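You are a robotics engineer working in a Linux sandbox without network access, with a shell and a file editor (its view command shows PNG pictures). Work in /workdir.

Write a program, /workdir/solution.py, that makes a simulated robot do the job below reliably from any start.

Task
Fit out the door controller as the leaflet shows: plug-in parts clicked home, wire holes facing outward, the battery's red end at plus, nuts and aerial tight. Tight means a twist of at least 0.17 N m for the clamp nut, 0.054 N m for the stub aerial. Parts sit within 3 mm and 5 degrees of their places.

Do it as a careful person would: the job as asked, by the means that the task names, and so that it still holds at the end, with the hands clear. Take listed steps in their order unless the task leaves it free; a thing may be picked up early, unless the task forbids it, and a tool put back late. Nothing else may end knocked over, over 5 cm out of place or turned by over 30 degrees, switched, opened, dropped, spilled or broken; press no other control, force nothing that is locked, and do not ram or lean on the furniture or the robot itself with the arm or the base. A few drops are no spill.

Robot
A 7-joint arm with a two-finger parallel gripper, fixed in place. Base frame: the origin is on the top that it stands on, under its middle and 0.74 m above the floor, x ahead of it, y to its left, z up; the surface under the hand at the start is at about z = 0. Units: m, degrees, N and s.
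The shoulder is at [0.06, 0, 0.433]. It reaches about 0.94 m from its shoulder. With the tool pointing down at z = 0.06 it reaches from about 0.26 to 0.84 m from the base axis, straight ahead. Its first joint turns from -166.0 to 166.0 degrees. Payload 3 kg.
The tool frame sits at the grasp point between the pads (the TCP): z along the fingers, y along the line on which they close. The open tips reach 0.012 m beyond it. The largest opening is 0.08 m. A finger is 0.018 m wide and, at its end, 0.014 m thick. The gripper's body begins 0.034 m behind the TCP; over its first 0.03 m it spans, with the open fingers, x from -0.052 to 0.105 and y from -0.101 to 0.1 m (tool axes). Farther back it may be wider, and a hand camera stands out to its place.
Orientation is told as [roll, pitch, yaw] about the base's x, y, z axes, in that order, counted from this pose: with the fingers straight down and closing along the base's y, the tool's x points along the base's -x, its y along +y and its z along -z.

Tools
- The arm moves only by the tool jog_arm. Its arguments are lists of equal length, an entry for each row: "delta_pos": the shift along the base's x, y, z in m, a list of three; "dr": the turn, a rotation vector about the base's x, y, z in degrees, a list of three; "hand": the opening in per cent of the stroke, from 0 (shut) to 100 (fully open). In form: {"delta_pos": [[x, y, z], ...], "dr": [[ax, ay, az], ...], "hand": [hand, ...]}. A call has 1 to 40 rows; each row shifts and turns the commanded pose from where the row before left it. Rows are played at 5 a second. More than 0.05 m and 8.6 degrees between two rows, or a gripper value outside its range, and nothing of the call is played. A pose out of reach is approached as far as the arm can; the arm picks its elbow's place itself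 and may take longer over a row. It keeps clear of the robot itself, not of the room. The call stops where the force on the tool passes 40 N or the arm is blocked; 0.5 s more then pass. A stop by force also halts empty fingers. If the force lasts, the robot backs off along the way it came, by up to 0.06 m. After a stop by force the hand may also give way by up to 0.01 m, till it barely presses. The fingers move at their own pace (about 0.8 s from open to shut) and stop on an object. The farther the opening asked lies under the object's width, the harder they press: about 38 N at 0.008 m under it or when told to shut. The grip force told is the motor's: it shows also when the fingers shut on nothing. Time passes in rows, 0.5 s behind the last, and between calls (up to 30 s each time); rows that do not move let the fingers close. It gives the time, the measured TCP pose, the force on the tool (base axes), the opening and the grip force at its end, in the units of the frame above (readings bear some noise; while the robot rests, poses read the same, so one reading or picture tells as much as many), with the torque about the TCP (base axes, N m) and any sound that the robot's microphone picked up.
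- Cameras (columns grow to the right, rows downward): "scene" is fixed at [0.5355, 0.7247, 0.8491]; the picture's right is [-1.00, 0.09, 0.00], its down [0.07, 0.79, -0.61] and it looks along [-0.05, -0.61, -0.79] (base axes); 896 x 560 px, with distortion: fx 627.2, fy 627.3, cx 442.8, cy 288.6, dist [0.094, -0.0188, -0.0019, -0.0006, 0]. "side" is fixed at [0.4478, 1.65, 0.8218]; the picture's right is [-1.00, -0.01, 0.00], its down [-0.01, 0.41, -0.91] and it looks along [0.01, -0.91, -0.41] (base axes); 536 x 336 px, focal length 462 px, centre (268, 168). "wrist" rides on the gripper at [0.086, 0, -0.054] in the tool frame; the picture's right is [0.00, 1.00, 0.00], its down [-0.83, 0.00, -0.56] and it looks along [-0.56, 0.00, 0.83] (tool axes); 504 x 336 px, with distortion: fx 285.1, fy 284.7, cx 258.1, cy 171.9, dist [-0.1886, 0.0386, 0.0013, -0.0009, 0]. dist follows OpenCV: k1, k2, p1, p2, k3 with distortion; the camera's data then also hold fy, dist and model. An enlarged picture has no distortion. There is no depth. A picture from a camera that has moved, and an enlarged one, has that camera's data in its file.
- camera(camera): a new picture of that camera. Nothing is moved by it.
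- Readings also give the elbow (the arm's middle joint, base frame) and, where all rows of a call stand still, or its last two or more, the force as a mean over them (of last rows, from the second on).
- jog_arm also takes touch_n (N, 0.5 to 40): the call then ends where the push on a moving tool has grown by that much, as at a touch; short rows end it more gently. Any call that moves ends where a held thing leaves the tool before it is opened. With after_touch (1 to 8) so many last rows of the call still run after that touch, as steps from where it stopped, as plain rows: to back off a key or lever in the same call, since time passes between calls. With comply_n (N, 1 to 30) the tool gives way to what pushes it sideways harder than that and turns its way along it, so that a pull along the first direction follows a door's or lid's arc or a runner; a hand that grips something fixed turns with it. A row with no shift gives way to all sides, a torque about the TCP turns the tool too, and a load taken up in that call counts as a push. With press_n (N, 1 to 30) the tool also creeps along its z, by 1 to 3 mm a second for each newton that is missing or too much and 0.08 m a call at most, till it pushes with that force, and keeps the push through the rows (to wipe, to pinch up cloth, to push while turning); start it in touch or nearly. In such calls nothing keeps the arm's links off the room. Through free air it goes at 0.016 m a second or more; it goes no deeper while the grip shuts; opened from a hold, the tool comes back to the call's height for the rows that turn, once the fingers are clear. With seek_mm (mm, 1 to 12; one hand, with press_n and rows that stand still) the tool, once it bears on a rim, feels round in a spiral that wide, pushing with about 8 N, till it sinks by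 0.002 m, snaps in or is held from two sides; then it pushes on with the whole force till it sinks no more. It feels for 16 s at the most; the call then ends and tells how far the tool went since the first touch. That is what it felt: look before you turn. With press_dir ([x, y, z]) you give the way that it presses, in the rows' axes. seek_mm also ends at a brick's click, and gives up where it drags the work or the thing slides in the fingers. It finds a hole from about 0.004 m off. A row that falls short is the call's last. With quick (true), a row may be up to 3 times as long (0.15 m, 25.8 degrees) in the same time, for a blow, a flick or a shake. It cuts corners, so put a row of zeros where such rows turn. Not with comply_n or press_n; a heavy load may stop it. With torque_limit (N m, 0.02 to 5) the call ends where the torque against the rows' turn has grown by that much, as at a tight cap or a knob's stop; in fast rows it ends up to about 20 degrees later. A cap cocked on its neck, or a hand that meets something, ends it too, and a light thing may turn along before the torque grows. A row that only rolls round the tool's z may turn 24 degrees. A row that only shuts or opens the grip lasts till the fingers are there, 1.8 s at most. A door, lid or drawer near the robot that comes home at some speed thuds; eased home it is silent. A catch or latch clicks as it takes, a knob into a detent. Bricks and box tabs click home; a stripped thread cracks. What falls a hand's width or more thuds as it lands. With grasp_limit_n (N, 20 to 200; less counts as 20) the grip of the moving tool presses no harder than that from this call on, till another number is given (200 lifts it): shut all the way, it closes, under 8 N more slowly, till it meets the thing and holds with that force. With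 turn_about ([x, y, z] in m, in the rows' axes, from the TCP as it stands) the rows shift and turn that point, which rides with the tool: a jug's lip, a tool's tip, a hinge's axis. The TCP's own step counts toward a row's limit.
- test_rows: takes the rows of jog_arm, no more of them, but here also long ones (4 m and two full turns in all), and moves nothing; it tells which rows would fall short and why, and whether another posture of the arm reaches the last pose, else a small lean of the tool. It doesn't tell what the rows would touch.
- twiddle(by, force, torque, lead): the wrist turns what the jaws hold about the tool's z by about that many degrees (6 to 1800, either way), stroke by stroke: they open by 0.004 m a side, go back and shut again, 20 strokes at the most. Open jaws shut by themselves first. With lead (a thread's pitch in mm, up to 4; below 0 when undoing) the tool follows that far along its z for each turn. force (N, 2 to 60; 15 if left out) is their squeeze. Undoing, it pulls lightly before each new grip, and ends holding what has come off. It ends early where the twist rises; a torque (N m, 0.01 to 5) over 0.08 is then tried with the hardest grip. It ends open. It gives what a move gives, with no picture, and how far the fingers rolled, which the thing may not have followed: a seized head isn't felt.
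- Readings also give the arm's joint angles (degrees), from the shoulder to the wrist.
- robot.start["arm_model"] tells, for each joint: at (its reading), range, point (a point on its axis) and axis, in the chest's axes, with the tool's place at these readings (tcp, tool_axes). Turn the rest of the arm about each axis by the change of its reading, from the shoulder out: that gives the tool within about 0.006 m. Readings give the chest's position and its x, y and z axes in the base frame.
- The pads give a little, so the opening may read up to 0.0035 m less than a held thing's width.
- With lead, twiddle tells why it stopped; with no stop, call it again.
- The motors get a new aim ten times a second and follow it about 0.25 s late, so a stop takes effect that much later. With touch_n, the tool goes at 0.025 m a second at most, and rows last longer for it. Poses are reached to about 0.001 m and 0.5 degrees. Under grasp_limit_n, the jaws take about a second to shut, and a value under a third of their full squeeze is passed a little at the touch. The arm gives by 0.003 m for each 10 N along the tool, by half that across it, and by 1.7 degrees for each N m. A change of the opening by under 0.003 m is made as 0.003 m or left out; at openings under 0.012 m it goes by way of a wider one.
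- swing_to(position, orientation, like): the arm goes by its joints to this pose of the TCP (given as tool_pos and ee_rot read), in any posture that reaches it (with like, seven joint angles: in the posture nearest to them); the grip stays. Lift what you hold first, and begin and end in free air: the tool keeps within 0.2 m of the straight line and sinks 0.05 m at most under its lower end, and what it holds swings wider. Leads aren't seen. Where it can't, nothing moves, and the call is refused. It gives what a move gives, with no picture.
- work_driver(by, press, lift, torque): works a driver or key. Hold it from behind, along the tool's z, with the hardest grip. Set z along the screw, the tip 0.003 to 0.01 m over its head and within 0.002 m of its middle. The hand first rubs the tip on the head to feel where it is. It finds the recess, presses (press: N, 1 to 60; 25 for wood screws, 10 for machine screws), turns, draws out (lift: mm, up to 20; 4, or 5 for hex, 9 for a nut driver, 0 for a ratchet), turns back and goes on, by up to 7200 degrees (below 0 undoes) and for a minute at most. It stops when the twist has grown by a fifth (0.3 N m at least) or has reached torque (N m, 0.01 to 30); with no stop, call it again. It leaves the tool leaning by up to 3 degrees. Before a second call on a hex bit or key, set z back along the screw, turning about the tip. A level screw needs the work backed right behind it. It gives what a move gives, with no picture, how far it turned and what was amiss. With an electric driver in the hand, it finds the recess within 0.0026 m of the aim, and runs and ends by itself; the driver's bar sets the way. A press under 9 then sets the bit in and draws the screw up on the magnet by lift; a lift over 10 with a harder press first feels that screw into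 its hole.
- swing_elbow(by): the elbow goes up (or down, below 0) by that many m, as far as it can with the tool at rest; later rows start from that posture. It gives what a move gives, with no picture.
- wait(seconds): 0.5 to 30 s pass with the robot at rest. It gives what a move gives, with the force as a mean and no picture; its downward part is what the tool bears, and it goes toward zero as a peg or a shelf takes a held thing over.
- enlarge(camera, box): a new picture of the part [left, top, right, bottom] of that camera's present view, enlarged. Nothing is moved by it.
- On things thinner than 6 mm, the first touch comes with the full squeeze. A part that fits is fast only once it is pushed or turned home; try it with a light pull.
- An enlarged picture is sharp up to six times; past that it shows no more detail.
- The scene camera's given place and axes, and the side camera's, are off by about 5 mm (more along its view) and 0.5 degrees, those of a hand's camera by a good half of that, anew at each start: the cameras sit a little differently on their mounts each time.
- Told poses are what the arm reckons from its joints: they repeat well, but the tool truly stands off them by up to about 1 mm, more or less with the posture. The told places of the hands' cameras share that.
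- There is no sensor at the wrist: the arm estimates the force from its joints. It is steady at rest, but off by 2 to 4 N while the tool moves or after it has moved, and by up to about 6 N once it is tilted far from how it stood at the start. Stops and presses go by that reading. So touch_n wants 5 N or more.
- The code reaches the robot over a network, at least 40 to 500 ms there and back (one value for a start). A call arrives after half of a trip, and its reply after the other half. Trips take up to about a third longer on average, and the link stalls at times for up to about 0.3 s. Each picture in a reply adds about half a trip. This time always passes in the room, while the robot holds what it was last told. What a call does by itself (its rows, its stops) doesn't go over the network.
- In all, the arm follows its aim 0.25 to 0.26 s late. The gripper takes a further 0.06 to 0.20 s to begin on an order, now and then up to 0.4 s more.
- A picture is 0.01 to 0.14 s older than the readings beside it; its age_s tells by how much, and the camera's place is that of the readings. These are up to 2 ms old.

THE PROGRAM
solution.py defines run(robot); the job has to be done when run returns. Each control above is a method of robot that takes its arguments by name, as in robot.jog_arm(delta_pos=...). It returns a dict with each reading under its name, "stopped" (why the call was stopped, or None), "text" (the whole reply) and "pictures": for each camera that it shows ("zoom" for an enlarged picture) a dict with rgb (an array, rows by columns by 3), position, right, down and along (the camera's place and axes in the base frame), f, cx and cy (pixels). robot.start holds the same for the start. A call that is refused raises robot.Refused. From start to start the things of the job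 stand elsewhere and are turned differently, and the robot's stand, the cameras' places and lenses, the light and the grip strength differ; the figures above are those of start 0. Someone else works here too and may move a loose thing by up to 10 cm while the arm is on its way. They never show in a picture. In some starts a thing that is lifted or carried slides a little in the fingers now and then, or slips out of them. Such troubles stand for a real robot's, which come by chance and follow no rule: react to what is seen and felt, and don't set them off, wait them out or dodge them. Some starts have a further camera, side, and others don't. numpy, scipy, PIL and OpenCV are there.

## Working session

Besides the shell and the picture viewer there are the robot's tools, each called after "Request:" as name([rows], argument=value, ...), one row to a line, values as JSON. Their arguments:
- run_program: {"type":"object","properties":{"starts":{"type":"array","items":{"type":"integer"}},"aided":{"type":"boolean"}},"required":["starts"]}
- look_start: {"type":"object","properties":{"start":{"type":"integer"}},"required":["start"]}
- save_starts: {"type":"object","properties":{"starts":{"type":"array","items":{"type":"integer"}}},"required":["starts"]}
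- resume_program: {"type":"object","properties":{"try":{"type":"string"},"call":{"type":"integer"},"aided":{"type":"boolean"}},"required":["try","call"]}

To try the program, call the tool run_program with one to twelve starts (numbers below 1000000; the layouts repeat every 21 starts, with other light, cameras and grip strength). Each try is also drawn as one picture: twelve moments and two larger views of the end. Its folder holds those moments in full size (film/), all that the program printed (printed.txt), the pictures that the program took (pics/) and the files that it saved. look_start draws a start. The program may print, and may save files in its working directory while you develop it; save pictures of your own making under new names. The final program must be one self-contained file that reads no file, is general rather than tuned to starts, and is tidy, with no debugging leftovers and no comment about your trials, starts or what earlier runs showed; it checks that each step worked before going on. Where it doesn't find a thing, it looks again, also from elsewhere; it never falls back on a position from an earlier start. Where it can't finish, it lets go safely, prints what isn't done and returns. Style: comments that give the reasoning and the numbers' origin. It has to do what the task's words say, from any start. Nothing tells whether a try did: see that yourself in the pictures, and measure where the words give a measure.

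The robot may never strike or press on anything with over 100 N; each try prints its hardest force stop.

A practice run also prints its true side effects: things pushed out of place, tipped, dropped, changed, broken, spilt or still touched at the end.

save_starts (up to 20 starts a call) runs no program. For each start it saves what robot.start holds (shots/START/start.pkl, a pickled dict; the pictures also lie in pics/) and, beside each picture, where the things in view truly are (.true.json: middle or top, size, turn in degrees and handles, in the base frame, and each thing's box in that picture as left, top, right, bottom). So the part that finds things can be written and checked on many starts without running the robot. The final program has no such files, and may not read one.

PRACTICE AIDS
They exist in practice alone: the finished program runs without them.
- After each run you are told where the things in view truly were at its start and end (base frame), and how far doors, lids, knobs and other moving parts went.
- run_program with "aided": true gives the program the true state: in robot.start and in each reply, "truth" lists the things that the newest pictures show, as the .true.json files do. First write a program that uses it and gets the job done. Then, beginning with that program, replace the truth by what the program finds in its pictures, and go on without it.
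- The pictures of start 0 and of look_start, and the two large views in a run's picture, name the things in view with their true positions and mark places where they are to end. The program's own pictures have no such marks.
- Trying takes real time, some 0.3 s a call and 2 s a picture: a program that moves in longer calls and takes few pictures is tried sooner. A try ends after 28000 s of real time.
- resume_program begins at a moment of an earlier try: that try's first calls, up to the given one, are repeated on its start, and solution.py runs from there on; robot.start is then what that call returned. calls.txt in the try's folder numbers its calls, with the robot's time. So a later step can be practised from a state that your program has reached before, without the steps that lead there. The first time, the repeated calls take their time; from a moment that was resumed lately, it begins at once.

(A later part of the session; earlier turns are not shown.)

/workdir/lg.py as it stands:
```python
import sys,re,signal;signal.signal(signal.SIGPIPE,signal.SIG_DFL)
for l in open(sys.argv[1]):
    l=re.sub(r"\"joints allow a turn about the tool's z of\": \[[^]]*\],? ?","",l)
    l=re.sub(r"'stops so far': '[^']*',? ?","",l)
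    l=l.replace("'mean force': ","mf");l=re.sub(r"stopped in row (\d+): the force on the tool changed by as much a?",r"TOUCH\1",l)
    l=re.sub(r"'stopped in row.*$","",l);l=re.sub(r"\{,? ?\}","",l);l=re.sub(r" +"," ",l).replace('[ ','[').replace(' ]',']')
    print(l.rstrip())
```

Request:
run_program(starts=[211,217,3,9,12,18], aided=true)

```text
start 211: the program ran to its end; ended at 1021 s after 657 calls; force stops 0; side effects: none; picture: runs/029_start211/film.png
truly, at the start (base frame, m): standby battery middle [0.573, -0.212, 0.036], turned -45.0 degrees; battery clamp middle [0.8, -0.225, 0.013], turned -59.0 degrees; orange terminal plug middle [0.269, 0.141, 0.02], turned -45.0 degrees; green terminal plug middle [0.144, 0.314, 0.008], turned -77.0 degrees; blue terminal plug middle [0.224, 0.224, 0.016], turned -46.0 degrees; grey terminal plug middle [0.189, 0.085, 0.016], turned -97.0 degrees; lock relay middle [0.36, 0.233, 0.019], turned 125.0 degrees; lock relay middle [0.407, 0.197, 0.019], turned 48.0 degrees; purple plug-in fuse middle [0.172, 0.243, 0.012], turned -102.0 degrees; red plug-in fuse middle [0.297, 0.178, 0.011], turned 93.0 degrees; speech card middle [0.381, 0.155, 0.024], turned -45.0 degrees; radio module middle [0.734, -0.263, 0.018], turned 110.0 degrees; clamp nut middle [0.673, -0.232, 0.016], turned -73.0 degrees; clamp nut middle [0.708, -0.332, 0.016], turned 83.0 degrees; stub aerial middle [0.728, -0.191, 0.041], turned -45.0 degrees; controller leaflet middle [0.636, 0.166, 0.133], turned -41.0 degrees
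truly, at the end (base frame, m): standby battery middle [0.573, -0.212, 0.036], turned -45.0 degrees; battery clamp middle [0.8, -0.225, 0.013], turned -59.0 degrees; orange terminal plug middle [0.269, 0.141, 0.02], turned -45.0 degrees; green terminal plug middle [0.144, 0.314, 0.008], turned -77.0 degrees; blue terminal plug middle [0.224, 0.224, 0.016], turned -46.0 degrees; grey terminal plug middle [0.189, 0.085, 0.016], turned -97.0 degrees; lock relay middle [0.396, -0.003, 0.036], turned 135.0 degrees; lock relay middle [0.363, 0.029, 0.036], turned 135.0 degrees; purple plug-in fuse middle [0.43, -0.037, 0.03], turned 135.0 degrees; red plug-in fuse middle [0.457, -0.064, 0.03], turned -45.0 degrees; speech card middle [0.382, 0.156, 0.024], turned -45.0 degrees; radio module middle [0.734, -0.263, 0.018], turned 110.0 degrees; clamp nut middle [0.673, -0.232, 0.016], turned -73.0 degrees; clamp nut middle [0.708, -0.332, 0.016], turned 83.0 degrees; stub aerial middle [0.728, -0.191, 0.041], turned -45.0 degrees; controller chassis middle [0.449, -0.046, 0.046], turned -45.0 degrees
Not done: grey plug, blue plug, green plug, orange plug, radio module, speech card, battery, battery clamp, clamp nut, clamp nut, stub aerial

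start 217: the program ran to its end; ended at 1444 s after 954 calls; force stops 0; side effects: none; picture: runs/029_start217/film.png
truly, at the start (base frame, m): standby battery middle [0.071, -0.29, 0.036], turned -135.0 degrees; battery clamp middle [-0.032, -0.343, 0.013], turned -135.0 degrees; orange terminal plug middle [0.428, 0.051, 0.016], turned -115.0 degrees; green terminal plug middle [0.375, 0.258, 0.008], turned 131.0 degrees; blue terminal plug middle [0.457, 0.083, 0.016], turned -37.0 degrees; grey terminal plug middle [0.39, 0.093, 0.018], turned 124.0 degrees; lock relay middle [0.641, 0.103, 0.011], turned -95.0 degrees; lock relay middle [0.391, -0.22, 0.019], turned -24.0 degrees; purple plug-in fuse middle [0.458, -0.189, 0.003], turned -136.0 degrees; red plug-in fuse middle [0.26, -0.327, 0.011], turned -165.0 degrees; speech card middle [0.438, -0.098, 0.024], turned -135.0 degrees; radio module middle [0.216, -0.39, 0.018], turned 180.0 degrees; clamp nut middle [0.049, -0.424, 0.016], turned 117.0 degrees; clamp nut middle [-0.114, -0.441, 0.008], turned 73.0 degrees; stub aerial middle [0.092, -0.445, 0.041], turned -135.0 degrees; controller kit board middle [0.251, -0.18, 0.009], turned -135.0 degrees
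truly, at the end (base frame, m): standby battery middle [0.071, -0.29, 0.036], turned -135.0 degrees; battery clamp middle [-0.032, -0.343, 0.013], turned -135.0 degrees; orange terminal plug middle [0.428, 0.052, 0.016], turned -115.0 degrees; green terminal plug middle [0.375, 0.258, 0.008], turned 131.0 degrees; blue terminal plug middle [0.457, 0.083, 0.016], turned -37.0 degrees; grey terminal plug middle [0.39, 0.093, 0.018], turned 124.0 degrees; lock relay middle [0.312, -0.08, 0.036], turned -134.0 degrees; lock relay middle [0.28, -0.112, 0.036], turned 45.0 degrees; purple plug-in fuse middle [0.245, -0.146, 0.03], turned 45.0 degrees; red plug-in fuse middle [0.219, -0.173, 0.03], turned -135.0 degrees; speech card middle [0.438, -0.098, 0.024], turned -135.0 degrees; radio module middle [0.216, -0.39, 0.018], turned 180.0 degrees; clamp nut middle [0.049, -0.424, 0.016], turned 117.0 degrees; clamp nut middle [-0.114, -0.441, 0.008], turned 73.0 degrees; stub aerial middle [0.092, -0.445, 0.041], turned -135.0 degrees; controller chassis middle [0.237, -0.166, 0.046], turned -135.0 degrees
Not done: grey plug, blue plug, green plug, orange plug, radio module, speech card, battery, battery clamp, clamp nut, clamp nut, stub aerial

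start 3: the program ran to its end; ended at 1526 s after 828 calls; force stops 2, the hardest at 67 N; side effects: none; picture: runs/029_start3/film.png
truly, at the start (base frame, m): standby battery middle [0.431, -0.071, 0.036], turned -45.0 degrees; battery clamp middle [0.377, -0.192, 0.005], turned -80.0 degrees; orange terminal plug middle [0.127, 0.283, 0.02], turned -45.0 degrees; green terminal plug middle [-0.006, 0.324, 0.016], turned 97.0 degrees; blue terminal plug middle [0.031, 0.397, 0.012], turned -34.0 degrees; grey terminal plug middle [0.069, 0.287, 0.016], turned 146.0 degrees; lock relay middle [0.06, 0.426, 0.016], turned -26.0 degrees; lock relay middle [0.215, 0.392, 0.019], turned 48.0 degrees; purple plug-in fuse middle [-0.034, 0.285, 0.011], turned -162.0 degrees; red plug-in fuse middle [0.454, 0.133, 0.011], turned -89.0 degrees; speech card middle [0.24, 0.296, 0.024], turned -45.0 degrees; radio module middle [0.623, -0.223, 0.01], turned -77.0 degrees; clamp nut middle [0.516, -0.106, 0.016], turned -45.0 degrees; clamp nut middle [0.619, -0.132, 0.016], turned -27.0 degrees; stub aerial middle [0.587, -0.05, 0.041], turned -45.0 degrees; controller kit board middle [0.322, 0.11, 0.009], turned -45.0 degrees
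truly, at the end (base frame, m): standby battery middle [0.431, -0.071, 0.036], turned -45.0 degrees; battery clamp middle [0.377, -0.192, 0.005], turned -80.0 degrees; orange terminal plug middle [0.127, 0.283, 0.02], turned -45.0 degrees; green terminal plug middle [-0.006, 0.324, 0.016], turned 97.0 degrees; blue terminal plug middle [0.031, 0.398, 0.012], turned -34.0 degrees; grey terminal plug middle [0.069, 0.287, 0.016], turned 146.0 degrees; lock relay middle [0.06, 0.426, 0.016], turned -26.0 degrees; lock relay middle [0.215, 0.392, 0.019], turned 48.0 degrees; purple plug-in fuse middle [0.288, 0.104, 0.03], turned 135.0 degrees; red plug-in fuse middle [0.428, -0.249, 0.003], turned 0.0 degrees; speech card middle [0.24, 0.296, 0.024], turned -45.0 degrees; radio module middle [0.623, -0.223, 0.01], turned -77.0 degrees; clamp nut middle [0.516, -0.106, 0.016], turned -45.0 degrees; clamp nut middle [0.619, -0.132, 0.016], turned -27.0 degrees; stub aerial middle [0.587, -0.05, 0.041], turned -45.0 degrees; controller kit board middle [0.322, 0.11, 0.009], turned -45.0 degrees
Stopped: TimeoutError('cap')
Not done: red fuse, grey plug, blue plug, green plug, orange plug, relay, relay, radio module, speech card, battery, battery clamp, clamp nut, clamp nut, stub aerial

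start 9: the program ran to its end; ended at 1186 s after 773 calls; force stops 0; side effects: none; picture: runs/029_start9/film.png
truly, at the start (base frame, m): standby battery middle [0.255, -0.255, 0.036], turned -90.0 degrees; battery clamp middle [0.105, -0.194, 0.005], turned -35.0 degrees; orange terminal plug middle [0.311, 0.201, 0.016], turned -97.0 degrees; green terminal plug middle [0.178, 0.365, 0.011], turned 151.0 degrees; blue terminal plug middle [0.278, 0.36, 0.012], turned 123.0 degrees; grey terminal plug middle [0.258, 0.248, 0.016], turned -21.0 degrees; lock relay middle [0.352, 0.27, 0.019], turned 38.0 degrees; lock relay middle [0.18, 0.29, 0.019], turned -63.0 degrees; purple plug-in fuse middle [0.182, 0.234, 0.011], turned -17.0 degrees; red plug-in fuse middle [0.257, 0.313, 0.011], turned -99.0 degrees; speech card middle [0.379, 0.14, 0.024], turned -90.0 degrees; radio module middle [0.241, -0.346, 0.018], turned 158.0 degrees; clamp nut middle [0.301, -0.355, 0.016], turned -88.0 degrees; clamp nut middle [0.359, -0.396, 0.016], turned 172.0 degrees; stub aerial middle [0.38, -0.35, 0.041], turned -90.0 degrees; controller leaflet middle [0.579, -0.055, 0.133], turned -89.0 degrees
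truly, at the end (base frame, m): standby battery middle [0.255, -0.255, 0.036], turned -90.0 degrees; battery clamp middle [0.105, -0.194, 0.005], turned -35.0 degrees; orange terminal plug middle [0.311, 0.201, 0.016], turned -97.0 degrees; green terminal plug middle [0.178, 0.366, 0.01], turned 152.0 degrees; blue terminal plug middle [0.278, 0.36, 0.012], turned 123.0 degrees; grey terminal plug middle [0.258, 0.248, 0.016], turned -21.0 degrees; lock relay middle [0.277, 0.064, 0.036], turned -90.0 degrees; lock relay middle [0.277, 0.018, 0.036], turned 90.0 degrees; purple plug-in fuse middle [0.277, -0.03, 0.03], turned -90.0 degrees; red plug-in fuse middle [0.277, -0.068, 0.03], turned 90.0 degrees; speech card middle [0.379, 0.14, 0.024], turned -90.0 degrees; radio module middle [0.241, -0.346, 0.018], turned 158.0 degrees; clamp nut middle [0.301, -0.355, 0.016], turned -88.0 degrees; clamp nut middle [0.359, -0.396, 0.016], turned 172.0 degrees; stub aerial middle [0.38, -0.35, 0.041], turned -90.0 degrees; controller chassis middle [0.285, -0.05, 0.046], turned -90.0 degrees
Not done: grey plug, blue plug, green plug, orange plug, radio module, speech card, battery, battery clamp, clamp nut, clamp nut, stub aerial

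start 12: the program ran to its end; ended at 1188 s after 704 calls; force stops 0; side effects: none; picture: runs/029_start12/film.png
truly, at the start (base frame, m): standby battery middle [0.283, -0.007, 0.036], turned -135.0 degrees; battery clamp middle [0.246, -0.198, 0.013], turned 11.0 degrees; orange terminal plug middle [0.665, 0.332, 0.016], turned -50.0 degrees; green terminal plug middle [0.665, 0.43, 0.018], turned 121.0 degrees; blue terminal plug middle [0.756, 0.368, 0.016], turned -179.0 degrees; grey terminal plug middle [0.594, 0.34, 0.02], turned -135.0 degrees; lock relay middle [0.713, 0.5, 0.011], turned -51.0 degrees; lock relay middle [0.735, 0.172, 0.016], turned 50.0 degrees; purple plug-in fuse middle [0.699, 0.143, 0.007], turned 45.0 degrees; red plug-in fuse middle [0.759, 0.209, 0.011], turned 156.0 degrees; speech card middle [0.65, 0.185, 0.024], turned -135.0 degrees; radio module middle [0.488, -0.044, 0.018], turned -123.0 degrees; clamp nut middle [0.248, -0.092, 0.016], turned -135.0 degrees; clamp nut middle [0.198, -0.27, 0.008], turned 109.0 degrees; stub aerial middle [0.304, -0.163, 0.041], turned -135.0 degrees; controller chassis middle [0.449, 0.117, 0.046], turned -135.0 degrees
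truly, at the end (base frame, m): standby battery middle [0.283, -0.007, 0.036], turned -135.0 degrees; battery clamp middle [0.246, -0.198, 0.013], turned 11.0 degrees; orange terminal plug middle [0.665, 0.332, 0.016], turned -50.0 degrees; green terminal plug middle [0.665, 0.431, 0.017], turned 121.0 degrees; blue terminal plug middle [0.756, 0.368, 0.016], turned -179.0 degrees; grey terminal plug middle [0.594, 0.34, 0.02], turned -135.0 degrees; lock relay middle [0.524, 0.203, 0.036], turned -135.0 degrees; lock relay middle [0.491, 0.171, 0.036], turned 45.0 degrees; purple plug-in fuse middle [0.457, 0.137, 0.03], turned 44.0 degrees; red plug-in fuse middle [0.431, 0.11, 0.03], turned 45.0 degrees; speech card middle [0.65, 0.185, 0.024], turned -135.0 degrees; radio module middle [0.488, -0.044, 0.018], turned -123.0 degrees; clamp nut middle [0.248, -0.092, 0.016], turned -135.0 degrees; stub aerial middle [0.304, -0.162, 0.041], turned -135.0 degrees; controller chassis middle [0.449, 0.117, 0.046], turned -135.0 degrees; controller kit board middle [0.463, 0.103, 0.009], turned -135.0 degrees
Not done: grey plug, blue plug, green plug, orange plug, radio module, speech card, battery, battery clamp, clamp nut, clamp nut, stub aerial

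start 18: the program ran to its end; ended at 1092 s after 764 calls; force stops 0; side effects: none; picture: runs/029_start18/film.png
truly, at the start (base frame, m): standby battery middle [0.255, -0.455, 0.036], turned -90.0 degrees; battery clamp middle [0.22, -0.565, 0.013], turned -90.0 degrees; orange terminal plug middle [0.336, -0.003, 0.016], turned -127.0 degrees; green terminal plug middle [0.255, 0.154, 0.015], turned 131.0 degrees; blue terminal plug middle [0.395, 0.193, 0.008], turned 118.0 degrees; grey terminal plug middle [0.219, 0.048, 0.016], turned 31.0 degrees; lock relay middle [0.34, 0.148, 0.019], turned -49.0 degrees; lock relay middle [0.316, 0.231, 0.011], turned 18.0 degrees; purple plug-in fuse middle [0.31, 0.034, 0.011], turned 8.0 degrees; red plug-in fuse middle [0.417, -0.168, 0.011], turned 44.0 degrees; speech card middle [0.379, -0.06, 0.024], turned -90.0 degrees; radio module middle [0.438, -0.612, 0.018], turned -71.0 degrees; clamp nut middle [0.29, -0.54, 0.016], turned -90.0 degrees; clamp nut middle [0.32, -0.648, 0.016], turned -41.0 degrees; stub aerial middle [0.38, -0.55, 0.041], turned -90.0 degrees; controller chassis middle [0.285, -0.25, 0.046], turned -90.0 degrees
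truly, at the end (base frame, m): standby battery middle [0.255, -0.455, 0.036], turned -90.0 degrees; battery clamp middle [0.22, -0.565, 0.013], turned -90.0 degrees; orange terminal plug middle [0.336, -0.003, 0.016], turned -127.0 degrees; green terminal plug middle [0.255, 0.155, 0.015], turned 130.0 degrees; blue terminal plug middle [0.395, 0.193, 0.008], turned 118.0 degrees; grey terminal plug middle [0.219, 0.048, 0.016], turned 31.0 degrees; lock relay middle [0.277, -0.182, 0.036], turned 89.0 degrees; lock relay middle [0.277, -0.136, 0.036], turned -90.0 degrees; purple plug-in fuse middle [0.278, -0.229, 0.03], turned -90.0 degrees; red plug-in fuse middle [0.277, -0.267, 0.031], turned -90.0 degrees; speech card middle [0.379, -0.06, 0.024], turned -90.0 degrees; radio module middle [0.438, -0.612, 0.018], turned -71.0 degrees; clamp nut middle [0.29, -0.54, 0.016], turned -90.0 degrees; clamp nut middle [0.32, -0.648, 0.016], turned -41.0 degrees; stub aerial middle [0.38, -0.55, 0.041], turned -90.0 degrees; controller chassis middle [0.285, -0.25, 0.046], turned -90.0 degrees
Not done: grey plug, blue plug, green plug, orange plug, radio module, speech card, battery, battery clamp, clamp nut, clamp nut, stub aerial
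```

```bash
cd /workdir; python3 lg.py runs/029_start3/out.txt | grep -v " fit d" | grep -vE "agree|low_route|shares|match_board|CHECK_BOARD|look_over" | cut -c1-190 | sed -n '18,200p'
```

```text
139 236 interpret d014 purple fuse 2 score -34 lead 44 [0.75 -0.81] [454.6 132.2 11.] up [-0. 1. -0.] 1.1
143 245 interpret d015 clamp nut 2 score 386 lead 101 [0.81 0.85] [619. -132.9 15.8] up [-0. -0. 1.] 1.0
147 251 interpret d016 clamp nut 2 score 375 lead 95 [0.81 0.79] [516.5 -106.7 15.8] up [-0. 0. 1.] 1.0
152 260 interpret d017 speech card 2 score 318 lead 342 [0.56 0.45] [240.1 295.5 23.8] up [-0. -0. 1.] 1.4
157 272 interpret d018 battery clamp 2 score -59 lead 17 [0.19 0.01] [617. -197.2 9.3] up [0.02 0.98 0.19] 1.2
161 280 interpret d019 battery clamp 2 score 1391 lead 651 [0.87 0.84] [377.4 -192.7 5.] up [0. -0. 1.] 1.2
161 280 interpret d020 radio module 2 score 234 lead 20 [0.17 0.47] [378.3 -181.7 4.3] up [0.09 -0.44 0.89] 1.4
161 280 interpret d021 grey plug 2 score 322 lead 7 [0.15 0.88] [376.8 -182.7 9.7] up [-0.04 0.3 -0.95] 2.1
165 290 interpret d022 radio module 2 score 641 lead 424 [0.77 0.64] [623. -222.9 9.4] up [-0. 0. 1.] 1.6
165 290 interpret d023 grey plug 2 score 498 lead 33 [0.51 0.62] [623.5 -222.8 12.6] up [-0. 0.99 -0.13] 2.2
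165 290 interpret d024 battery clamp 2 score -11 lead 22 [0.23 0.04] [609.7 -197.9 9.8] up [0.03 0.96 -0.29] 1.0
169 300 interpret d025 stub aerial 2 score 468 lead 444 [0.73 0.81] [587. -50.2 40.5] up [-0. -0. 1.] 1.1
169 300 interpret d026 radio module 2 score -128 lead 0 [0.09 0.01] [581.2 -54.3 34.7] up [0.99 0.15 0.05] 1.3
169 300 interpret d027 grey plug 2 score -266 lead 5 [0.08 -0.28] [574.6 -57. 27.8] up [-0.99 0.07 0.15] 2.2
169 300 interpret d028 battery clamp 2 score -139 lead 48 [0.13 -0.07] [602. -11.6 22.1] up [0.15 0.94 -0.31] 1.0
174 314 interpret d029 grey plug 2 score 309 lead 192 [0.6 0.15] [69.9 287.1 16.1] up [-0. 1. -0.] 2.1
174 314 interpret d030 radio module 2 score 91 lead 153 [0.45 0.03] [70.3 287.4 12.4] up [0.02 -0.16 0.99] 1.5
174 314 interpret d031 battery clamp 2 score -26 lead 34 [0.24 0.04] [76.8 277.7 16.9] up [0.51 0.42 0.75] 1.2
174 314 stock missing [] 60 MB 302
174 314 PLAN purple fuse up [0. 1. -0.] width 19.0 27 at [0. 12. 10.8] lean 0 (0, 'stage [428. -239.] up [0. 1. 0.]') 2.3
175 327 jog {'grasp_limit_n': 200} [0. 0. 0.] z 135.0 F [0.6, 0.3, -0.7] o 26.7
177 330 look_again d032 [-0.4 0.2 0.1 -0.3 -0.1 0.1]
179 335 jog {'touch_n': 7} [0. 0. -59.] z 23.4 F [0.0, 0.9, 1.1] o 26.7
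180 335 look_again d033 [0.1 -0. -0.1 -0.3 -0.2 0.1]
181 337 jog {'grasp_limit_n': 200} [0. 0. 0.] z 23.6 F [0.0, 0.9, 1.0] o 17.8
183 340 jog {'touch_n': 15} [0. 0. 58.8] z 81.9 F [0.2, 0.0, -3.0] o 17.8
188 349 CHECK True [0.72 0.72]
190 353 jog {'touch_n': 6} [0. 0. -49.4] z 18.5 F [-0.7, 0.0, 2.9] o 17.8
191 355 jog {'touch_n': 5} [0. 0. -6.] z 15.6 F [-0.2, -0.3, 3.1] o 17.8 TOUCH4
192 357 jog {'touch_n': 5} [0. 0. -3.3] z 15.5 F [-0.4, -0.3, 3.3] o 17.8 TOUCH3
194 359 jog {'grasp_limit_n': 200} [0. 0. 0.] z 15.5 F [-0.4, -0.2, 2.8] o 26.8
195 361 jog {'touch_n': 15} [0. 0. 30.6] z 46.5 F [-0.8, 1.6, -0.6] o 26.8
196 363 jog {'touch_n': 15} [0. 0. 17.6] z 64.0 F [-0.7, 0.7, -1.7] o 26.8
200 367 interpret d037 purple fuse 2 score 331 lead 161 [0.81 0.92] [429.2 -250.7 3.] up [-0. 1. -0.] 1.1
200 367 PLAN purple fuse up [-0. 1. -0.] width 19.0 27 at [0. 12.9 20.5] lean 50 (-40, 'SEAT') 1.6
201 372 jog {'grasp_limit_n': 200} [0. 0. 0.] z 129.3 F [-0.9, 0.2, 0.3] o 26.8
204 378 look_again d038 [-0.2 -0.2 0.1 -0.1 -0. -0.1]
206 383 jog {'touch_n': 7} [0. 0. -50.6] z 15.5 F [-0.1, -1.5, 3.7] o 26.8
207 383 look_again d039 [-0.1 0.1 0.2 0. 0.1 0.1]
208 385 jog {'grasp_limit_n': 200} [0. 0. 0.] z 15.7 F [-0.2, -1.6, 3.8] o 17.8
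210 389 jog {'touch_n': 15} [0. 0. 51.7] z 67.3 F [0.0, -0.7, 0.1] o 17.8
219 404 jog {'grasp_limit_n': 200} [0. 0. 0.] z 89.0 F [-0.5, 2.6, 0.5] o 22.8
221 407 jog {'grasp_limit_n': 200} [0. 0. 0.] z 108.8 F [-0.5, 4.2, -1.8] o 0.0
221 407 DROP purple fuse [-72. -5. -0.]
221 407 TROUBLE in seat dropped
222 408 jog {'grasp_limit_n': 200} [0. 0. 0.] z 108.8 F [-0.5, 4.2, -1.8] o 0.0
223 410 jog {'touch_n': 15} [0. 0. 20.] z 128.7 F [0.1, 2.1, -1.6] o 0.0
223 410 RECOVERED from dropped
224 411 jog {'touch_n': 15} [0. 0. 8.8] z 137.5 F [-0.5, 1.8, -1.6] o 0.0
226 414 settled d042 [-0.3 0.2 -1.9 0.1 0.1 -0.1]
226 414 settled d043 [1.8 0.2 -1.7 0.1 0.1 -1.]
227 418 jog {'grasp_limit_n': 200} [0. 0. 0.] z 278.5 F [-0.6, 1.4, -1.0] o 79.8
236 428 interpret d045 purple fuse 2 score 310 lead 89 [0.78 0.81] [182.7 80.1 11.1] up [-0. 1. 0.] 1.4
236 428 interpret d046 red fuse 2 score 5 lead 35 [0.78 -0.66] [182.7 80.1 11.1] up [-0. 1. 0.] 1.4
236 428 find_again purple fuse True
236 428 PLAN none purple fuse 1.9
236 428 PLAN none purple fuse 5.4
236 428 DRAG (array([205.75, 36.07, 28.02]), array([0., -15., -155.]), np.float64(0.08), array([30. , -51.96, 0.])) 1.3
237 442 jog {'grasp_limit_n': 200} [0. 0. 0.] z 119.3 F [-0.1, 0.3, -0.3] o 79.8
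241 451 look_again d047 [-0.1 0.3 0.1 0. 0.3 0.2]
243 456 jog {'touch_n': 6} [0. 0. -63.7] z 28.1 F [-0.3, 1.0, 1.9] o 79.8 TOUCH13
244 458 jog {'touch_n': 6} [0. 0. -3.1] z 28.2 F [-0.6, 0.8, 0.4] o 79.8 TOUCH1
246 462 jog {'touch_n': 15} [30. -52. 0.] z 26.3 F [0.1, 3.0, 0.9] o 79.8
248 467 jog {'touch_n': 15} [0. 0. 42.4] z 78.4 F [0.2, 2.8, 0.2] o 79.8
252 472 interpret d048 purple fuse 2 score -100 lead 3 [0.12 -0.41] [197.6 53.2 21.3] up [-0.28 0.43 0.86] 1.3
253 475 jog {'grasp_limit_n': 200} [0. 0. 0.] z 129.1 F [0.2, 2.0, -0.1] o 79.8
263 489 interpret d050 purple fuse 2 score 274 lead 78 [0.75 0.67] [176.2 73.4 11.] up [0. 1. -0.] 1.5
263 489 interpret d051 red fuse 2 score -27 lead 8 [0.75 -0.79] [176.2 73.4 11.] up [0. 1. -0.] 1.1
263 489 find_again purple fuse True
263 489 PLAN none purple fuse 1.8
263 489 PLAN none purple fuse 5.6
263 489 DRAG (array([195.19, 28.42, 28.02]), array([0., -15., -160.]), np.float64(0.08), array([30. , -51.96, 0.])) 1.2
264 502 jog {'grasp_limit_n': 200} [0. 0. 0.] z 118.5 F [-2.1, 1.7, 2.2] o 79.8
267 508 REFUSED swing_to it found no way there; nothing moved from [10.4, 1.3, 0.9, 143.8, -89.5, 42.8, -52.1] {'position': [0.1951896083074629, 0.028418951131475904, 0.08875859813942882], '
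269 510 REFUSED swing_to it found no way there; nothing moved from [13.4, 16.3, -6.4, 150.9, -117.0, 17.7, -52.3] {'position': [0.1951896083074629, 0.028418951131475904, 0.08875859813942882]
271 511 REFUSED swing_to it found no way there; nothing moved from [15.3, 23.6, -10.6, 154.7, -129.9, 5.4, -53.5] {'position': [0.1951896083074629, 0.028418951131475904, 0.08875859813942882]
273 513 REFUSED swing_to it found no way there; nothing moved from [15.9, 27.3, -12.6, 156.6, -136.3, -0.6, -53.8] {'position': [0.1951896083074629, 0.028418951131475904, 0.08875859813942882
275 515 look_again d052 [0.1 0.7 0.1 0.1 0.3 0.6]
277 521 jog {'touch_n': 6} [0. 0. -63.7] z 28.1 F [-0.4, 0.2, 2.1] o 79.8 TOUCH13
278 522 jog {'touch_n': 6} [0. 0. -3.1] z 28.1 F [-0.1, -0.4, 2.6] o 79.8 TOUCH1
280 527 jog {'touch_n': 15} [30. -52. 0.] z 25.9 F [-1.1, 2.2, -0.7] o 79.8
282 531 jog {'touch_n': 15} [0. 0. 30.2] z 65.8 F [-0.7, 1.3, -0.2] o 79.8
288 541 interpret d053 purple fuse 2 score 67 lead 39 [0.28 0.55] [190.9 49.3 13.1] up [0.9 -0.13 0.42] 1.3
290 546 interpret d054 purple fuse 3 score 357 lead 135 [0.7 0.6] [185.2 57.8 11.] up [0. 1. -0.] 1.9
290 546 PLAN none purple fuse 1.6
290 546 PLAN none purple fuse 4.6
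290 546 DRAG (array([212.09, 14.34, 28.02]), array([0., -15., -150.]), np.float64(0.08), array([30. , -51.96, 0.])) 1.2
291 557 jog {'grasp_limit_n': 200} [0. 0. 0.] z 125.6 F [0.0, 1.1, -1.0] o 79.8
295 564 look_again d055 [0.3 0.8 0.1 0.1 0.3 0.8]
297 570 jog {'touch_n': 6} [0. 0. -63.7] z 27.9 F [0.2, 0.9, 2.2] o 79.8 TOUCH13
298 571 jog {'touch_n': 6} [0. 0. -2.9] z 27.9 F [0.1, 1.0, 1.8] o 79.8 TOUCH1
300 574 jog {'touch_n': 15} [30. -52. 0.] z 27.6 F [0.1, 0.4, 2.0] o 79.8 stopped in row 3: the force on the tool passed its limit at
302 578 jog {'touch_n': 15} [0. 0. 50.4] z 88.5 F [0.5, 0.0, -1.2] o 79.8
308 588 interpret d056 purple fuse 2 score 280 lead 113 [0.72 0.72] [187.2 55.1 11.] up [-0. 1. -0.] 1.3
308 588 PLAN none purple fuse 1.7
308 588 PLAN none purple fuse 5.1
308 588 DRAG (array([217.79, 13.4 , 28.02]), array([0., -15., -145.]), np.float64(0.08), array([30. , -51.96, 0.])) 1.4
309 600 jog {'grasp_limit_n': 200} [0. 0. 0.] z 117.6 F [0.6, -0.1, 1.2] o 79.8
313 607 look_again d057 [0. 0.1 0.1 0.1 0.3 -0.]
315 613 jog {'touch_n': 6} [0. 0. -63.7] z 27.9 F [0.6, -0.4, 3.4] o 79.6 TOUCH13
316 614 jog {'touch_n': 6} [0. 0. -2.9] z 27.9 F [0.8, 0.1, 2.8] o 79.8 TOUCH1
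318 617 jog {'touch_n': 15} [30. -52. 0.] z 27.4 F [-0.5, 1.0, 1.3] o 79.8 stopped in row 4: the force on the tool passed its limit at
320 622 jog {'touch_n': 15} [0. 0. 50.1] z 87.9 F [0.8, 1.3, 0.0] o 79.8
326 632 interpret d058 purple fuse 2 score 211 lead 70 [0.72 0.61] [184.6 48.4 7.7] up [0.59 0.8 0.1] 1.3
326 632 PLAN none purple fuse 1.7
326 632 PLAN none purple fuse 5.0
326 632 DRAG (array([212.2 , 5.77, 30.01]), array([0., -15., -150.]), np.float64(0.08), array([30. , -51.96, 0.])) 1.5
327 643 jog {'grasp_limit_n': 200} [0. 0. 0.] z 98.9 F [0.2, -0.7, 2.3] o 79.8
331 651 look_again d059 [-0.1 0.7 0. 0. -0. 0.1]
333 656 jog {'touch_n': 6} [0. 0. -61.8] z 29.8 F [1.4, 0.2, 0.3] o 79.8 TOUCH13
334 658 jog {'touch_n': 6} [0. 0. -2.8] z 27.4 F [0.6, 0.5, 1.2] o 79.8
334 658 TROUBLE in draw the finger did not meet the part
335 661 jog {'touch_n': 15} [0. 0. 61.] z 87.8 F [0.1, 0.4, -1.0] o 79.8
335 661 RECOVERED from the finger did not meet the part
336 664 jog {'touch_n': 15} [0. 0. 40.1] z 128.8 F [0.7, 1.0, -1.0] o 79.8
339 668 settled d060 [-0.5 -0.4 -1.5 0.2 0.1 -0.1]
339 668 settled d061 [0.6 0.6 -1.4 0.2 0.1 -0.5]
340 671 jog {'grasp_limit_n': 200} [0. 0. 0.] z 270.9 F [1.8, 0.6, 2.3] o 79.8
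348 680 jog {'touch_n': 15} [0. 0. 4.5] z 118.9 F [0.4, 1.4, -0.5] o 79.8
350 683 interpret d063 purple fuse 2 score 251 lead 93 [0.79 0.64] [180.8 46.3 6.7] up [0.44 0.9 -0.02] 1.0
350 683 interpret d064 red fuse 2 score -43 lead 53 [0.79 -0.9] [180.8 46.3 6.7] up [0.44 0.9 -0.02] 1.3
350 683 find_again purple fuse True
350 683 PLAN none purple fuse 1.7
350 683 PLAN none purple fuse 5.2
350 683 DRAG (array([199.46, 1.91, 27.15]), array([0., -15., -160.]), np.float64(0.08), array([30. , -51.96, 0.])) 1.4
351 695 jog {'grasp_limit_n': 200} [0. 0. 0.] z 113.8 F [1.3, 1.3, 1.9] o 79.8
353 697 REFUSED swing_to it found no way there; nothing moved from [8.9, 6.2, -27.3, 166.5, 20.7, 54.4, -48.8] {'position': [0.19946426901268605, 0.0019120279497573042, 0.08875859813942884],
355 700 REFUSED swing_to it found no way there; nothing moved from [10.6, 18.5, -9.2, 162.8, 80.7, 23.6, -4.3] {'position': [0.19946426901268605, 0.0019120279497573042, 0.08875859813942884],
357 702 REFUSED swing_to it found no way there; nothing moved from [11.9, 24.7, -0.5, 160.9, 109.8, 8.4, 19.1] {'position': [0.19946426901268605, 0.0019120279497573042, 0.08875859813942884],
359 704 REFUSED swing_to it found no way there; nothing moved from [13.2, 27.6, 3.7, 160.4, 122.6, 1.0, 33.1] {'position': [0.19946426901268605, 0.0019120279497573042, 0.08875859813942884], 
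361 706 look_again d065 [0.2 0.6 0.1 -0.2 -0.2 -0.4]
363 711 jog {'touch_n': 6} [0. 0. -64.6] z 26.8 F [-0.1, 1.4, 1.5] o 79.8 TOUCH13
364 712 jog {'touch_n': 6} [0. 0. -2.7] z 24.8 F [-0.3, 1.4, 1.3] o 79.8
366 717 jog {'touch_n': 15} [30. -52. 0.] z 22.1 F [-0.5, 2.1, 0.9] o 79.8
368 721 jog {'touch_n': 15} [0. 0. 33.8] z 66.4 F [-0.1, 1.3, -1.6] o 79.8
372 727 interpret d066 purple fuse 2 score -81 lead 22 [0.15 -0.99] [232.3 9.9 3.8] up [0.88 -0.22 0.41] 1.2
373 730 jog {'grasp_limit_n': 200} [0. 0. 0.] z 125.0 F [-0.1, 2.1, 0.5] o 79.8
383 743 interpret d068 purple fuse 2 score 292 lead 135 [0.79 0.79] [177.3 44.5 3.] up [-0. 1. -0.] 1.2
383 743 interpret d069 red fuse 2 score -14 lead 40 [0.79 -0.71] [177.3 44.5 3.] up [-0. 1. -0.] 1.2
383 743 find_again purple fuse True
383 743 PLAN none purple fuse 1.9
383 743 PLAN none purple fuse 5.6
383 743 DRAG (array([196.08, -4.24, 20.02]), array([0., -15., -160.]), np.float64(0.08), array([30. , -51.96, 0.])) 1.1
384 756 jog {'grasp_limit_n': 200} [0. 0. 0.] z 112.3 F [0.1, 0.7, 1.2] o 79.8
386 759 REFUSED swing_to it found no way there; nothing moved from [-2.1, -0.5, 12.3, 154.0, 69.9, 17.4, 44.4] {'position': [0.19607729646544, -0.004241982360941535, 0.08875859813942882], 'o
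388 762 REFUSED swing_to it found no way there; nothing moved from [5.0, 15.1, 10.5, 157.0, 104.3, 5.6, 43.3] {'position': [0.19607729646544, -0.004241982360941535, 0.08875859813942882], 'or
390 763 REFUSED swing_to it found no way there; nothing moved from [9.9, 22.5, 8.6, 159.0, 119.4, 0.3, 45.1] {'position': [0.19607729646544, -0.004241982360941535, 0.08875859813942882], 'ori
392 765 REFUSED swing_to it found no way there; nothing moved from [13.6, 26.3, 7.2, 160.3, 125.4, -2.2, 48.6] {'position': [0.19607729646544, -0.004241982360941535, 0.08875859813942882], 'o
393 767 jog [-47.4 -8.5 -1.4] z 88.2 F [2.4, 1.4, 2.3] o 79.8 {'out of reach, approached as far as the arm can': "row 5 (row 5: the arm would meet the robot's body; short by 0.005 m and 1.0 
393 767 TROUBLE in draw stopped on the way: out of reach
394 768 jog {'touch_n': 15} [0. 0. 20.] z 89.3 F [1.6, 0.7, 1.3] o 79.8 {'out of reach, approached as far as the arm can': "row 1 (row 1: the arm would meet the robot's body; short by 0.004 
394 768 RECOVERED from stopped on the way: out of reach
395 770 jog {'touch_n': 15} [0. 0. 38.7] z 89.2 F [1.6, 0.7, 1.3] o 79.8 {'out of reach, approached as far as the arm can': "row 1 (row 1: the arm would meet the robot's body; short by 0.005
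395 770 NO ROUTE 395 [13.6 29.3 9.3 162. 128.9 -5.1 52.9] [0.08 -5.41 -5.47 152.21 36.66 61.86 65.]
396 771 jog {'touch_n': 15} [0. 0. 38.9] z 89.2 F [1.6, 0.7, 1.3] o 79.8 {'out of reach, approached as far as the arm can': "row 1 (row 1: the arm would meet the robot's body; short by 0.005
396 771 NO ROUTE 396 [13.6 29.3 9.3 162. 128.9 -5.1 52.9] [-56.79 -4.83 29.76 156.87 44.86 71.87 35.]
397 772 jog {'touch_n': 15} [0. 0. 38.9] z 89.2 F [1.6, 0.7, 1.4] o 79.8 {'out of reach, approached as far as the arm can': "row 1 (row 1: the arm would meet the robot's body; short by 0.005
397 772 NO ROUTE 397 [13.6 29.3 9.3 162. 128.9 -5.1 52.9] [-52.35 -3.92 35.67 152.64 42.57 68.77 50.]
398 774 jog {'touch_n': 15} [0. 0. 38.9] z 89.2 F [1.5, 0.7, 1.3] o 79.8 {'out of reach, approached as far as the arm can': "row 1 (row 1: the arm would meet the robot's body; short by 0.005
398 774 NO ROUTE 398 [13.6 29.3 9.3 162. 128.9 -5.1 52.9] [-32.34 5.19 10.81 145.61 31.19 77.8 20.]
399 775 jog {'touch_n': 15} [0. 0. 38.9] z 89.2 F [1.6, 0.7, 1.3] o 79.8 {'out of reach, approached as far as the arm can': "row 1 (row 1: the arm would meet the robot's body; short by 0.005
399 775 NO ROUTE 399 [13.6 29.3 9.3 162. 128.9 -5.1 52.9] [28.23 -11.95 -22.39 156.42 27.91 52.28 80.]
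400 776 jog {'touch_n': 15} [0. 0. 38.9] z 89.2 F [1.6, 0.7, 1.3] o 79.8 {'out of reach, approached as far as the arm can': "row 1 (row 1: the arm would meet the robot's body; short by 0.005
400 776 NO ROUTE 400 [13.6 29.3 9.3 162. 128.9 -5.1 52.9] [23.92 -6.63 -8.72 150.13 21.03 61.08 65.]
401 778 jog {'touch_n': 15} [0. 0. 38.9] z 89.2 F [1.6, 0.7, 1.3] o 79.8 {'out of reach, approached as far as the arm can': "row 1 (row 1: the arm would meet the robot's body; short by 0.005
401 778 NO ROUTE 401 [13.6 29.3 9.3 162. 128.9 -5.1 52.9] [-57.7 18.26 16.07 145.56 46. 70.82 65.]
402 779 jog {'touch_n': 15} [0. 0. 38.9] z 89.2 F [1.6, 0.7, 1.3] o 79.8 {'out of reach, approached as far as the arm can': "row 1 (row 1: the arm would meet the robot's body; short by 0.005
402 779 NO ROUTE 402 [13.6 29.3 9.3 162. 128.9 -5.1 52.9] [0.08 -5.41 -5.47 152.21 36.66 61.86 65.]
403 780 jog {'touch_n': 15} [0. 0. 38.9] z 89.2 F [1.6, 0.7, 1.3] o 79.8 {'out of reach, approached as far as the arm can': "row 1 (row 1: the arm would meet the robot's body; short by 0.005
403 780 NO ROUTE 403 [13.6 29.3 9.3 162. 128.9 -5.1 52.9] [-26.04 15.03 -8.46 142.72 42.53 81.4 35.]
404 782 jog {'touch_n': 15} [0. 0. 38.9] z 89.2 F [1.6, 0.7, 1.3] o 79.8 {'out of reach, approached as far as the arm can': "row 1 (row 1: the arm would meet the robot's body; short by 0.005
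404 782 NO ROUTE 404 [13.6 29.3 9.3 162. 128.9 -5.1 52.9] [-23.62 29.64 0.78 123.1 37.32 85.13 65.]
405 783 jog {'touch_n': 15} [0. 0. 38.9] z 89.2 F [1.6, 0.8, 1.3] o 79.8 {'out of reach, approached as far as the arm can': "row 1 (row 1: the arm would meet the robot's body; short by 0.005
405 783 NO ROUTE 405 [13.6 29.3 9.3 162. 128.9 -5.1 52.9] [-56.79 -4.83 29.76 156.87 44.86 71.87 35.]
406 784 jog {'touch_n': 15} [0. 0. 38.9] z 89.2 F [1.6, 0.7, 1.3] o 79.8 {'out of reach, approached as far as the arm can': "row 1 (row 1: the arm would meet the robot's body; short by 0.005
406 784 NO ROUTE 406 [13.6 29.3 9.3 162. 128.9 -5.1 52.9] [-52.35 -3.92 35.67 152.64 42.57 68.77 50.]
406 784 PLAN none purple fuse 1.8
406 784 PLAN none purple fuse 5.0
406 784 DRAG (array([190.17, -4.45, 20.95]), array([-0., 45., 10.]), np.float64(0.08), array([30. , -51.96, 0.])) 1.0
407 794 jog {'grasp_limit_n': 200} [0. 0. 0.] z 89.2 F [1.6, 0.7, 1.3] o 79.8
411 801 REFUSED swing_to it found no way there; nothing moved from [58.1, 23.4, -40.5, 168.4, 26.0, 43.1, -23.3] {'position': [0.19016578087905547, -0.004449520353207018, 0.0668492424049175]
413 802 REFUSED swing_to it found no way there; nothing moved from [52.5, 29.9, -32.9, 165.2, 31.8, 40.8, -27.2] {'position': [0.19016578087905547, -0.004449520353207018, 0.0668492424049175]
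414 802 REFUSED swing_to it found no way there; nothing moved from [52.5, 29.9, -32.9, 165.2, 31.8, 40.8, -27.2] {'position': [0.19316496110165135, -0.004829554845890469, 0.08016942562119336
```

```bash
cd /workdir; for n in 211 217 9 12 18; do echo == $n; grep -E "SNATCH|RECOVERED|DROP|FITTED|FAILED|PLAN none|DRAG" runs/029_start$n/out.txt | cut -c1-130; done
```

```text
== 211
171 270 PLAN none purple fuse 1.7
171 270 PLAN purple fuse up [ 0.45  0.73 -0.51] width 20.0 30 at [3.1 7.7 5.9] lean 18 SNATCH 3.3
214 356 DROP purple fuse [-14.  27.  -0.]
216 358 RECOVERED from dropped
251 408 DROP purple fuse [  5. -18.  -0.]
253 411 RECOVERED from dropped
322 512 FITTED purple fuse cpu 137 real 842
370 586 DROP red fuse [-16.  -5.  -0.]
372 589 RECOVERED from dropped
430 671 DROP red fuse [12.  0.  0.]
432 673 RECOVERED from dropped
459 712 FITTED red fuse cpu 165 real 1196
459 712 PLAN none relay 1.0
459 712 PLAN relay up [ 0.  1. -0.] width 32.0 42 at [-1. 12. 16.] lean -5 SNATCH 5.1
505 791 DROP relay [39. 16.  0.]
507 794 RECOVERED from dropped
544 844 FITTED relay cpu 188 real 1439
591 916 DROP relay [ 18. -29.  -0.]
593 918 RECOVERED from dropped
610 937 PLAN none relay 0.8
610 937 PLAN relay up [ 1.  0. -0.] width 34.0 50 at [ 9.  -0.8 16.1] lean 5 SNATCH 5.2
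657 1021 FITTED relay cpu 215 real 1736
== 217
225 382 RECOVERED from the part slipped out of the fingers
284 472 DROP purple fuse [82.  8. -0.]
286 475 RECOVERED from dropped
299 491 PLAN none purple fuse 1.5
299 491 PLAN purple fuse up [-0.01  1.    0.  ] width 26.0 36 at [-1.6 10.2 12.1] lean 5 SNATCH 4.5
349 578 FITTED purple fuse cpu 146 real 909
396 650 DROP red fuse [-4. 24.  0.]
398 652 RECOVERED from dropped
460 744 DROP red fuse [ 7. -4. -0.]
462 747 RECOVERED from dropped
532 851 FITTED red fuse cpu 176 real 1346
553 885 DROP relay [ 27. -63.  -0.]
555 888 RECOVERED from dropped
782 1185 FITTED relay cpu 237 real 1882
782 1185 PLAN none relay 0.6
782 1185 PLAN relay up [ 0.  1. -0.] width 34.0 50 at [ 0.  5. 16.] lean 0 SNATCH 3.8
855 1300 DROP relay [ 0. -2. -0.]
857 1303 RECOVERED from dropped
954 1444 FITTED relay cpu 274 real 2324
== 9
215 350 DROP purple fuse [-7. -7.  0.]
217 353 RECOVERED from dropped
281 446 DROP purple fuse [23. 91. -0.]
283 449 RECOVERED from dropped
296 464 PLAN none purple fuse 1.9
296 464 PLAN purple fuse up [-0.01  0.96 -0.29] width 14.0 30 at [-0.2 10.5 -2.9] lean -30 SNATCH 3.8
336 536 RECOVERED from the part slipped out of the fingers
349 550 PLAN none purple fuse 2.0
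349 550 PLAN purple fuse up [ 0.  1. -0.] width 22.0 32 at [-0.9 10.  10.6] lean 5 SNATCH 3.7
401 637 FITTED purple fuse cpu 158 real 1088
423 672 DROP red fuse [11. 25.  0.]
425 674 RECOVERED from dropped
438 687 PLAN none red fuse 1.1
438 687 PLAN red fuse up [-0.01  1.   -0.01] width 22.0 38 at [-1.7 12.7 11.2] lean 45 SNATCH 5.3
512 807 DROP red fuse [-20.   8.   0.]
514 810 RECOVERED from dropped
585 919 FITTED red fuse cpu 194 real 1555
606 953 DROP relay [-0.  7.  0.]
608 956 RECOVERED from dropped
683 1060 FITTED relay cpu 214 real 1810
731 1130 DROP relay [ 22. -34.   0.]
733 1133 RECOVERED from dropped
773 1186 FITTED relay cpu 229 real 2024
== 12
178 310 PLAN none purple fuse 2.1
178 310 PLAN purple fuse up [ 0.01  0.9  -0.43] width 14.0 20 at [ 0.4 12.  -1.6] lean 15 SNATCH 4.1
245 442 DROP purple fuse [  6. -39.   0.]
247 446 RECOVERED from dropped
277 495 DROP purple fuse [-40.  51.  -0.]
279 498 RECOVERED from dropped
318 560 FITTED purple fuse cpu 132 real 910
364 641 DROP red fuse [-4. 15. -0.]
366 644 RECOVERED from dropped
421 734 RECOVERED from the part slipped out of the fingers
520 885 FITTED red fuse cpu 178 real 1426
539 919 DROP relay [-28. -17.   0.]
541 922 RECOVERED from dropped
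585 990 FITTED relay cpu 193 real 1617
633 1072 DROP relay [-7.  9. -0.]
635 1075 RECOVERED from dropped
704 1188 FITTED relay cpu 215 real 1933
== 18
228 349 DROP purple fuse [-29. -18.   0.]
230 351 RECOVERED from dropped
290 435 DROP purple fuse [-18.   1.  -0.]
292 437 RECOVERED from dropped
364 536 FITTED purple fuse cpu 143 real 913
419 612 DROP red fuse [ 5. -2. -0.]
421 614 RECOVERED from dropped
482 694 DROP red fuse [ -7. -11.   0.]
484 696 RECOVERED from dropped
515 736 PLAN none red fuse 1.1
515 736 PLAN red fuse up [-0. -0. -1.] width 20.0 36 at [-0.   1.  -2.8] lean 30 SNATCH 3.9
597 871 FITTED red fuse cpu 198 real 1495
616 901 DROP relay [-17.  10.   0.]
618 903 RECOVERED from dropped
651 950 RECOVERED from the part slipped out of the fingers
691 999 FITTED relay cpu 219 real 1712
717 1035 DROP relay [-23. -37.  -0.]
719 1037 RECOVERED from dropped
764 1092 FITTED relay cpu 229 real 1868
```

```bash
cd /workdir; grep -E "^(300|318) " runs/029_start3/texts.txt | cut -c1-900; python3 lg.py runs/029_start217/out.txt | grep -v " fit d" | grep -vE "agree|low_route|shares|match_board|CHECK_BOARD|look_over|grasp_limit|touch_n|settled" | awk '$1>=553 && $1<=782' | cut -c1-170 | head -60
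```

```text
300 jog_arm {'touch_n': 15} [ 30.   -51.96   0.  ] 100.0 time_s: 573.5 | tool_pos: [0.2148, 0.011, 0.0276] | ee_rot: [-0.7, -14.9, -149.7] | ft_force: [0.1, 0.4, 2.0] | ft_torque: [0.14, -0.01, -0.14] | opening: 0.0798 | finger_force: 0.1 | joint angles: [10.5, 43.5, -10.3, 149.4, -145.2, -1.2, -63.0] | elbow: [0.3348, 0.0361, 0.606] | joints allow a turn about the tool's z of: [70.0, -10.0] | chest position: [0.0001, -0.0, 0.4329] | chest axes: [[1.0, 0.0, 0.0], [0.0, 1.0, 0.0], [0.0, 0.0, 1.0]] | stops so far: 1, the hardest at 67 N | stopped in row 3: the force on the tool passed its limit at 67 N (the readings are from after the stop); the commanded pose is now the measured one
318 jog_arm {'touch_n': 15} [ 30.   -51.96   0.  ] 100.0 time_s: 617.1 | tool_pos: [0.2204, 0.0089, 0.0274] | ee_rot: [-0.9, -14.9, -144.5] | ft_force: [-0.5, 1.0, 1.3] | ft_torque: [0.01, -0.04, 0.04] | opening: 0.0798 | finger_force: 0.0 | joint angles: [4.6, 41.4, -9.7, 153.0, -127.7, 2.8, -90.8] | elbow: [0.33, 0.008, 0.6159] | joints allow a turn about the tool's z of: [80.0, -10.0] | chest position: [0.0001, -0.0, 0.4329] | chest axes: [[1.0, 0.0, 0.0], [0.0, 1.0, 0.0], [0.0, 0.0, 1.0]] | stops so far: 2, the hardest at 67 N | stopped in row 4: the force on the tool passed its limit at 66 N (the readings are from after the stop); the commanded pose is now the measured one
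553 885 DROP relay [27. -63. -0.]
553 885 TROUBLE in seat dropped
555 888 RECOVERED from dropped
568 906 interpret d125 relay 2 score 0 lead 25 [0.13 0.17] [620.5 -92.6 10.5] up [0.38 -0.46 0.81] 1.4
573 915 interpret d126 relay 2 score -106 lead 41 [0.16 -0.34] [364. -350.6 27.2] up [0.09 -0.11 -0.99] 1.5
578 926 interpret d127 relay 2 score 24 lead 93 [0.23 0.1] [657.6 -55.5 13.9] up [0. -0.29 0.96] 1.3
582 932 interpret d128 relay 2 score -320 lead 7 [0.22 -0.6] [312.2 -159.3 27.7] up [0.74 0.03 -0.67] 1.4
629 972 survey 9 4
634 986 interpret d129 relay 2 score 330 lead 24 [0.12 0.72] [148.6 -581.2 16.] up [0. -0. 1.] 1.4
638 992 interpret d130 relay 2 score 221 lead 9 [0.12 0.52] [95.3 -583.5 11.8] up [-0.09 0.87 0.48] 1.4
642 998 interpret d131 relay 2 score 322 lead 6 [0.08 0.82] [116.6 -666. 15.4] up [-0.04 0.53 0.84] 1.3
646 1004 interpret d132 relay 2 score 301 lead 15 [0.11 0.7] [190.6 -656.7 11.7] up [0.08 -0.04 1.] 1.4
650 1010 interpret d133 relay 2 score 287 lead 0 [0.07 0.71] [184.2 -659.9 12.6] up [0.03 0.15 0.99] 1.3
654 1016 interpret d134 relay 2 score 285 lead 1 [0.11 0.6] [144.5 -577.9 6.7] up [-0.11 0.82 0.55] 1.3
705 1060 survey 9 4
710 1074 interpret d135 relay 2 score 342 lead 52 [0.16 0.77] [141.5 -573.9 11.6] up [0.14 -0.33 0.93] 1.4
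714 1080 interpret d136 relay 2 score 289 lead 23 [0.09 0.71] [130.8 -663. 11.8] up [-0.15 0.44 0.89] 1.1
718 1086 interpret d137 relay 2 score 249 lead 12 [0.13 0.51] [100.7 -577. 5.1] up [0.22 0.96 0.17] 1.4
722 1092 interpret d138 relay 2 score 171 lead 10 [0.07 0.53] [81. -690.7 18.] up [0.28 0.39 0.88] 1.4
727 1101 interpret d139 relay 2 score 542 lead 297 [0.64 0.57] [378.5 -178.6 24.] up [-0. -0. -1.] 1.2
727 1101 find_again relay True
727 1101 PLAN relay up [-0. -0. -1.] width 21.0 29 at [9.3 0. 0.1] lean -25 (60, 'stage [444. 230.] up [1. 0. -0.09]') 1.6
731 1111 look_again d140 [0.4 0.2 -0.2 0.2 -0.2 -0.3]
734 1115 look_again d141 [-0. 0. 0.1 -0.1 0.1 0.1]
743 1127 CHECK True [0.88 0.88]
755 1144 interpret d145 relay 2 score 662 lead 323 [0.74 0.73] [426.7 231.3 14.] up [1. -0. -0.] 1.4
755 1144 PLAN relay up [1. -0. -0.] width 21.0 29 at [5.9 0. 25.7] lean 50 (-40, 'SEAT') 1.0
758 1151 look_again d146 [-0.2 -0.7 0.2 0. 0.2 0.]
761 1155 look_again d147 [-0.1 -0.2 0. -0. 0.1 0.]
772 1171 CHECK True [0.7 0.73]
775 1174 CHECK True [0.73 0.79]
777 1174 as_seen d152 [0.1 -0. 0. 0. 0. 0.]
777 1174 LINEUP shift [0.1 -0. 0.]
779 1180 PUSH 14 left 3.9 clicked False
780 1182 PUSH 24 left 0.4 clicked True
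780 1182 ENTERED at [0. 0. 0.] off [0.3 -0.7 0.5]
782 1185 FITTED relay cpu 237 real 1882
782 1185 PLAN none relay 0.6
782 1185 PLAN relay up [0. 1. -0.] width 34.0 50 at [0. 5. 16.] lean 0 SNATCH 3.8
```

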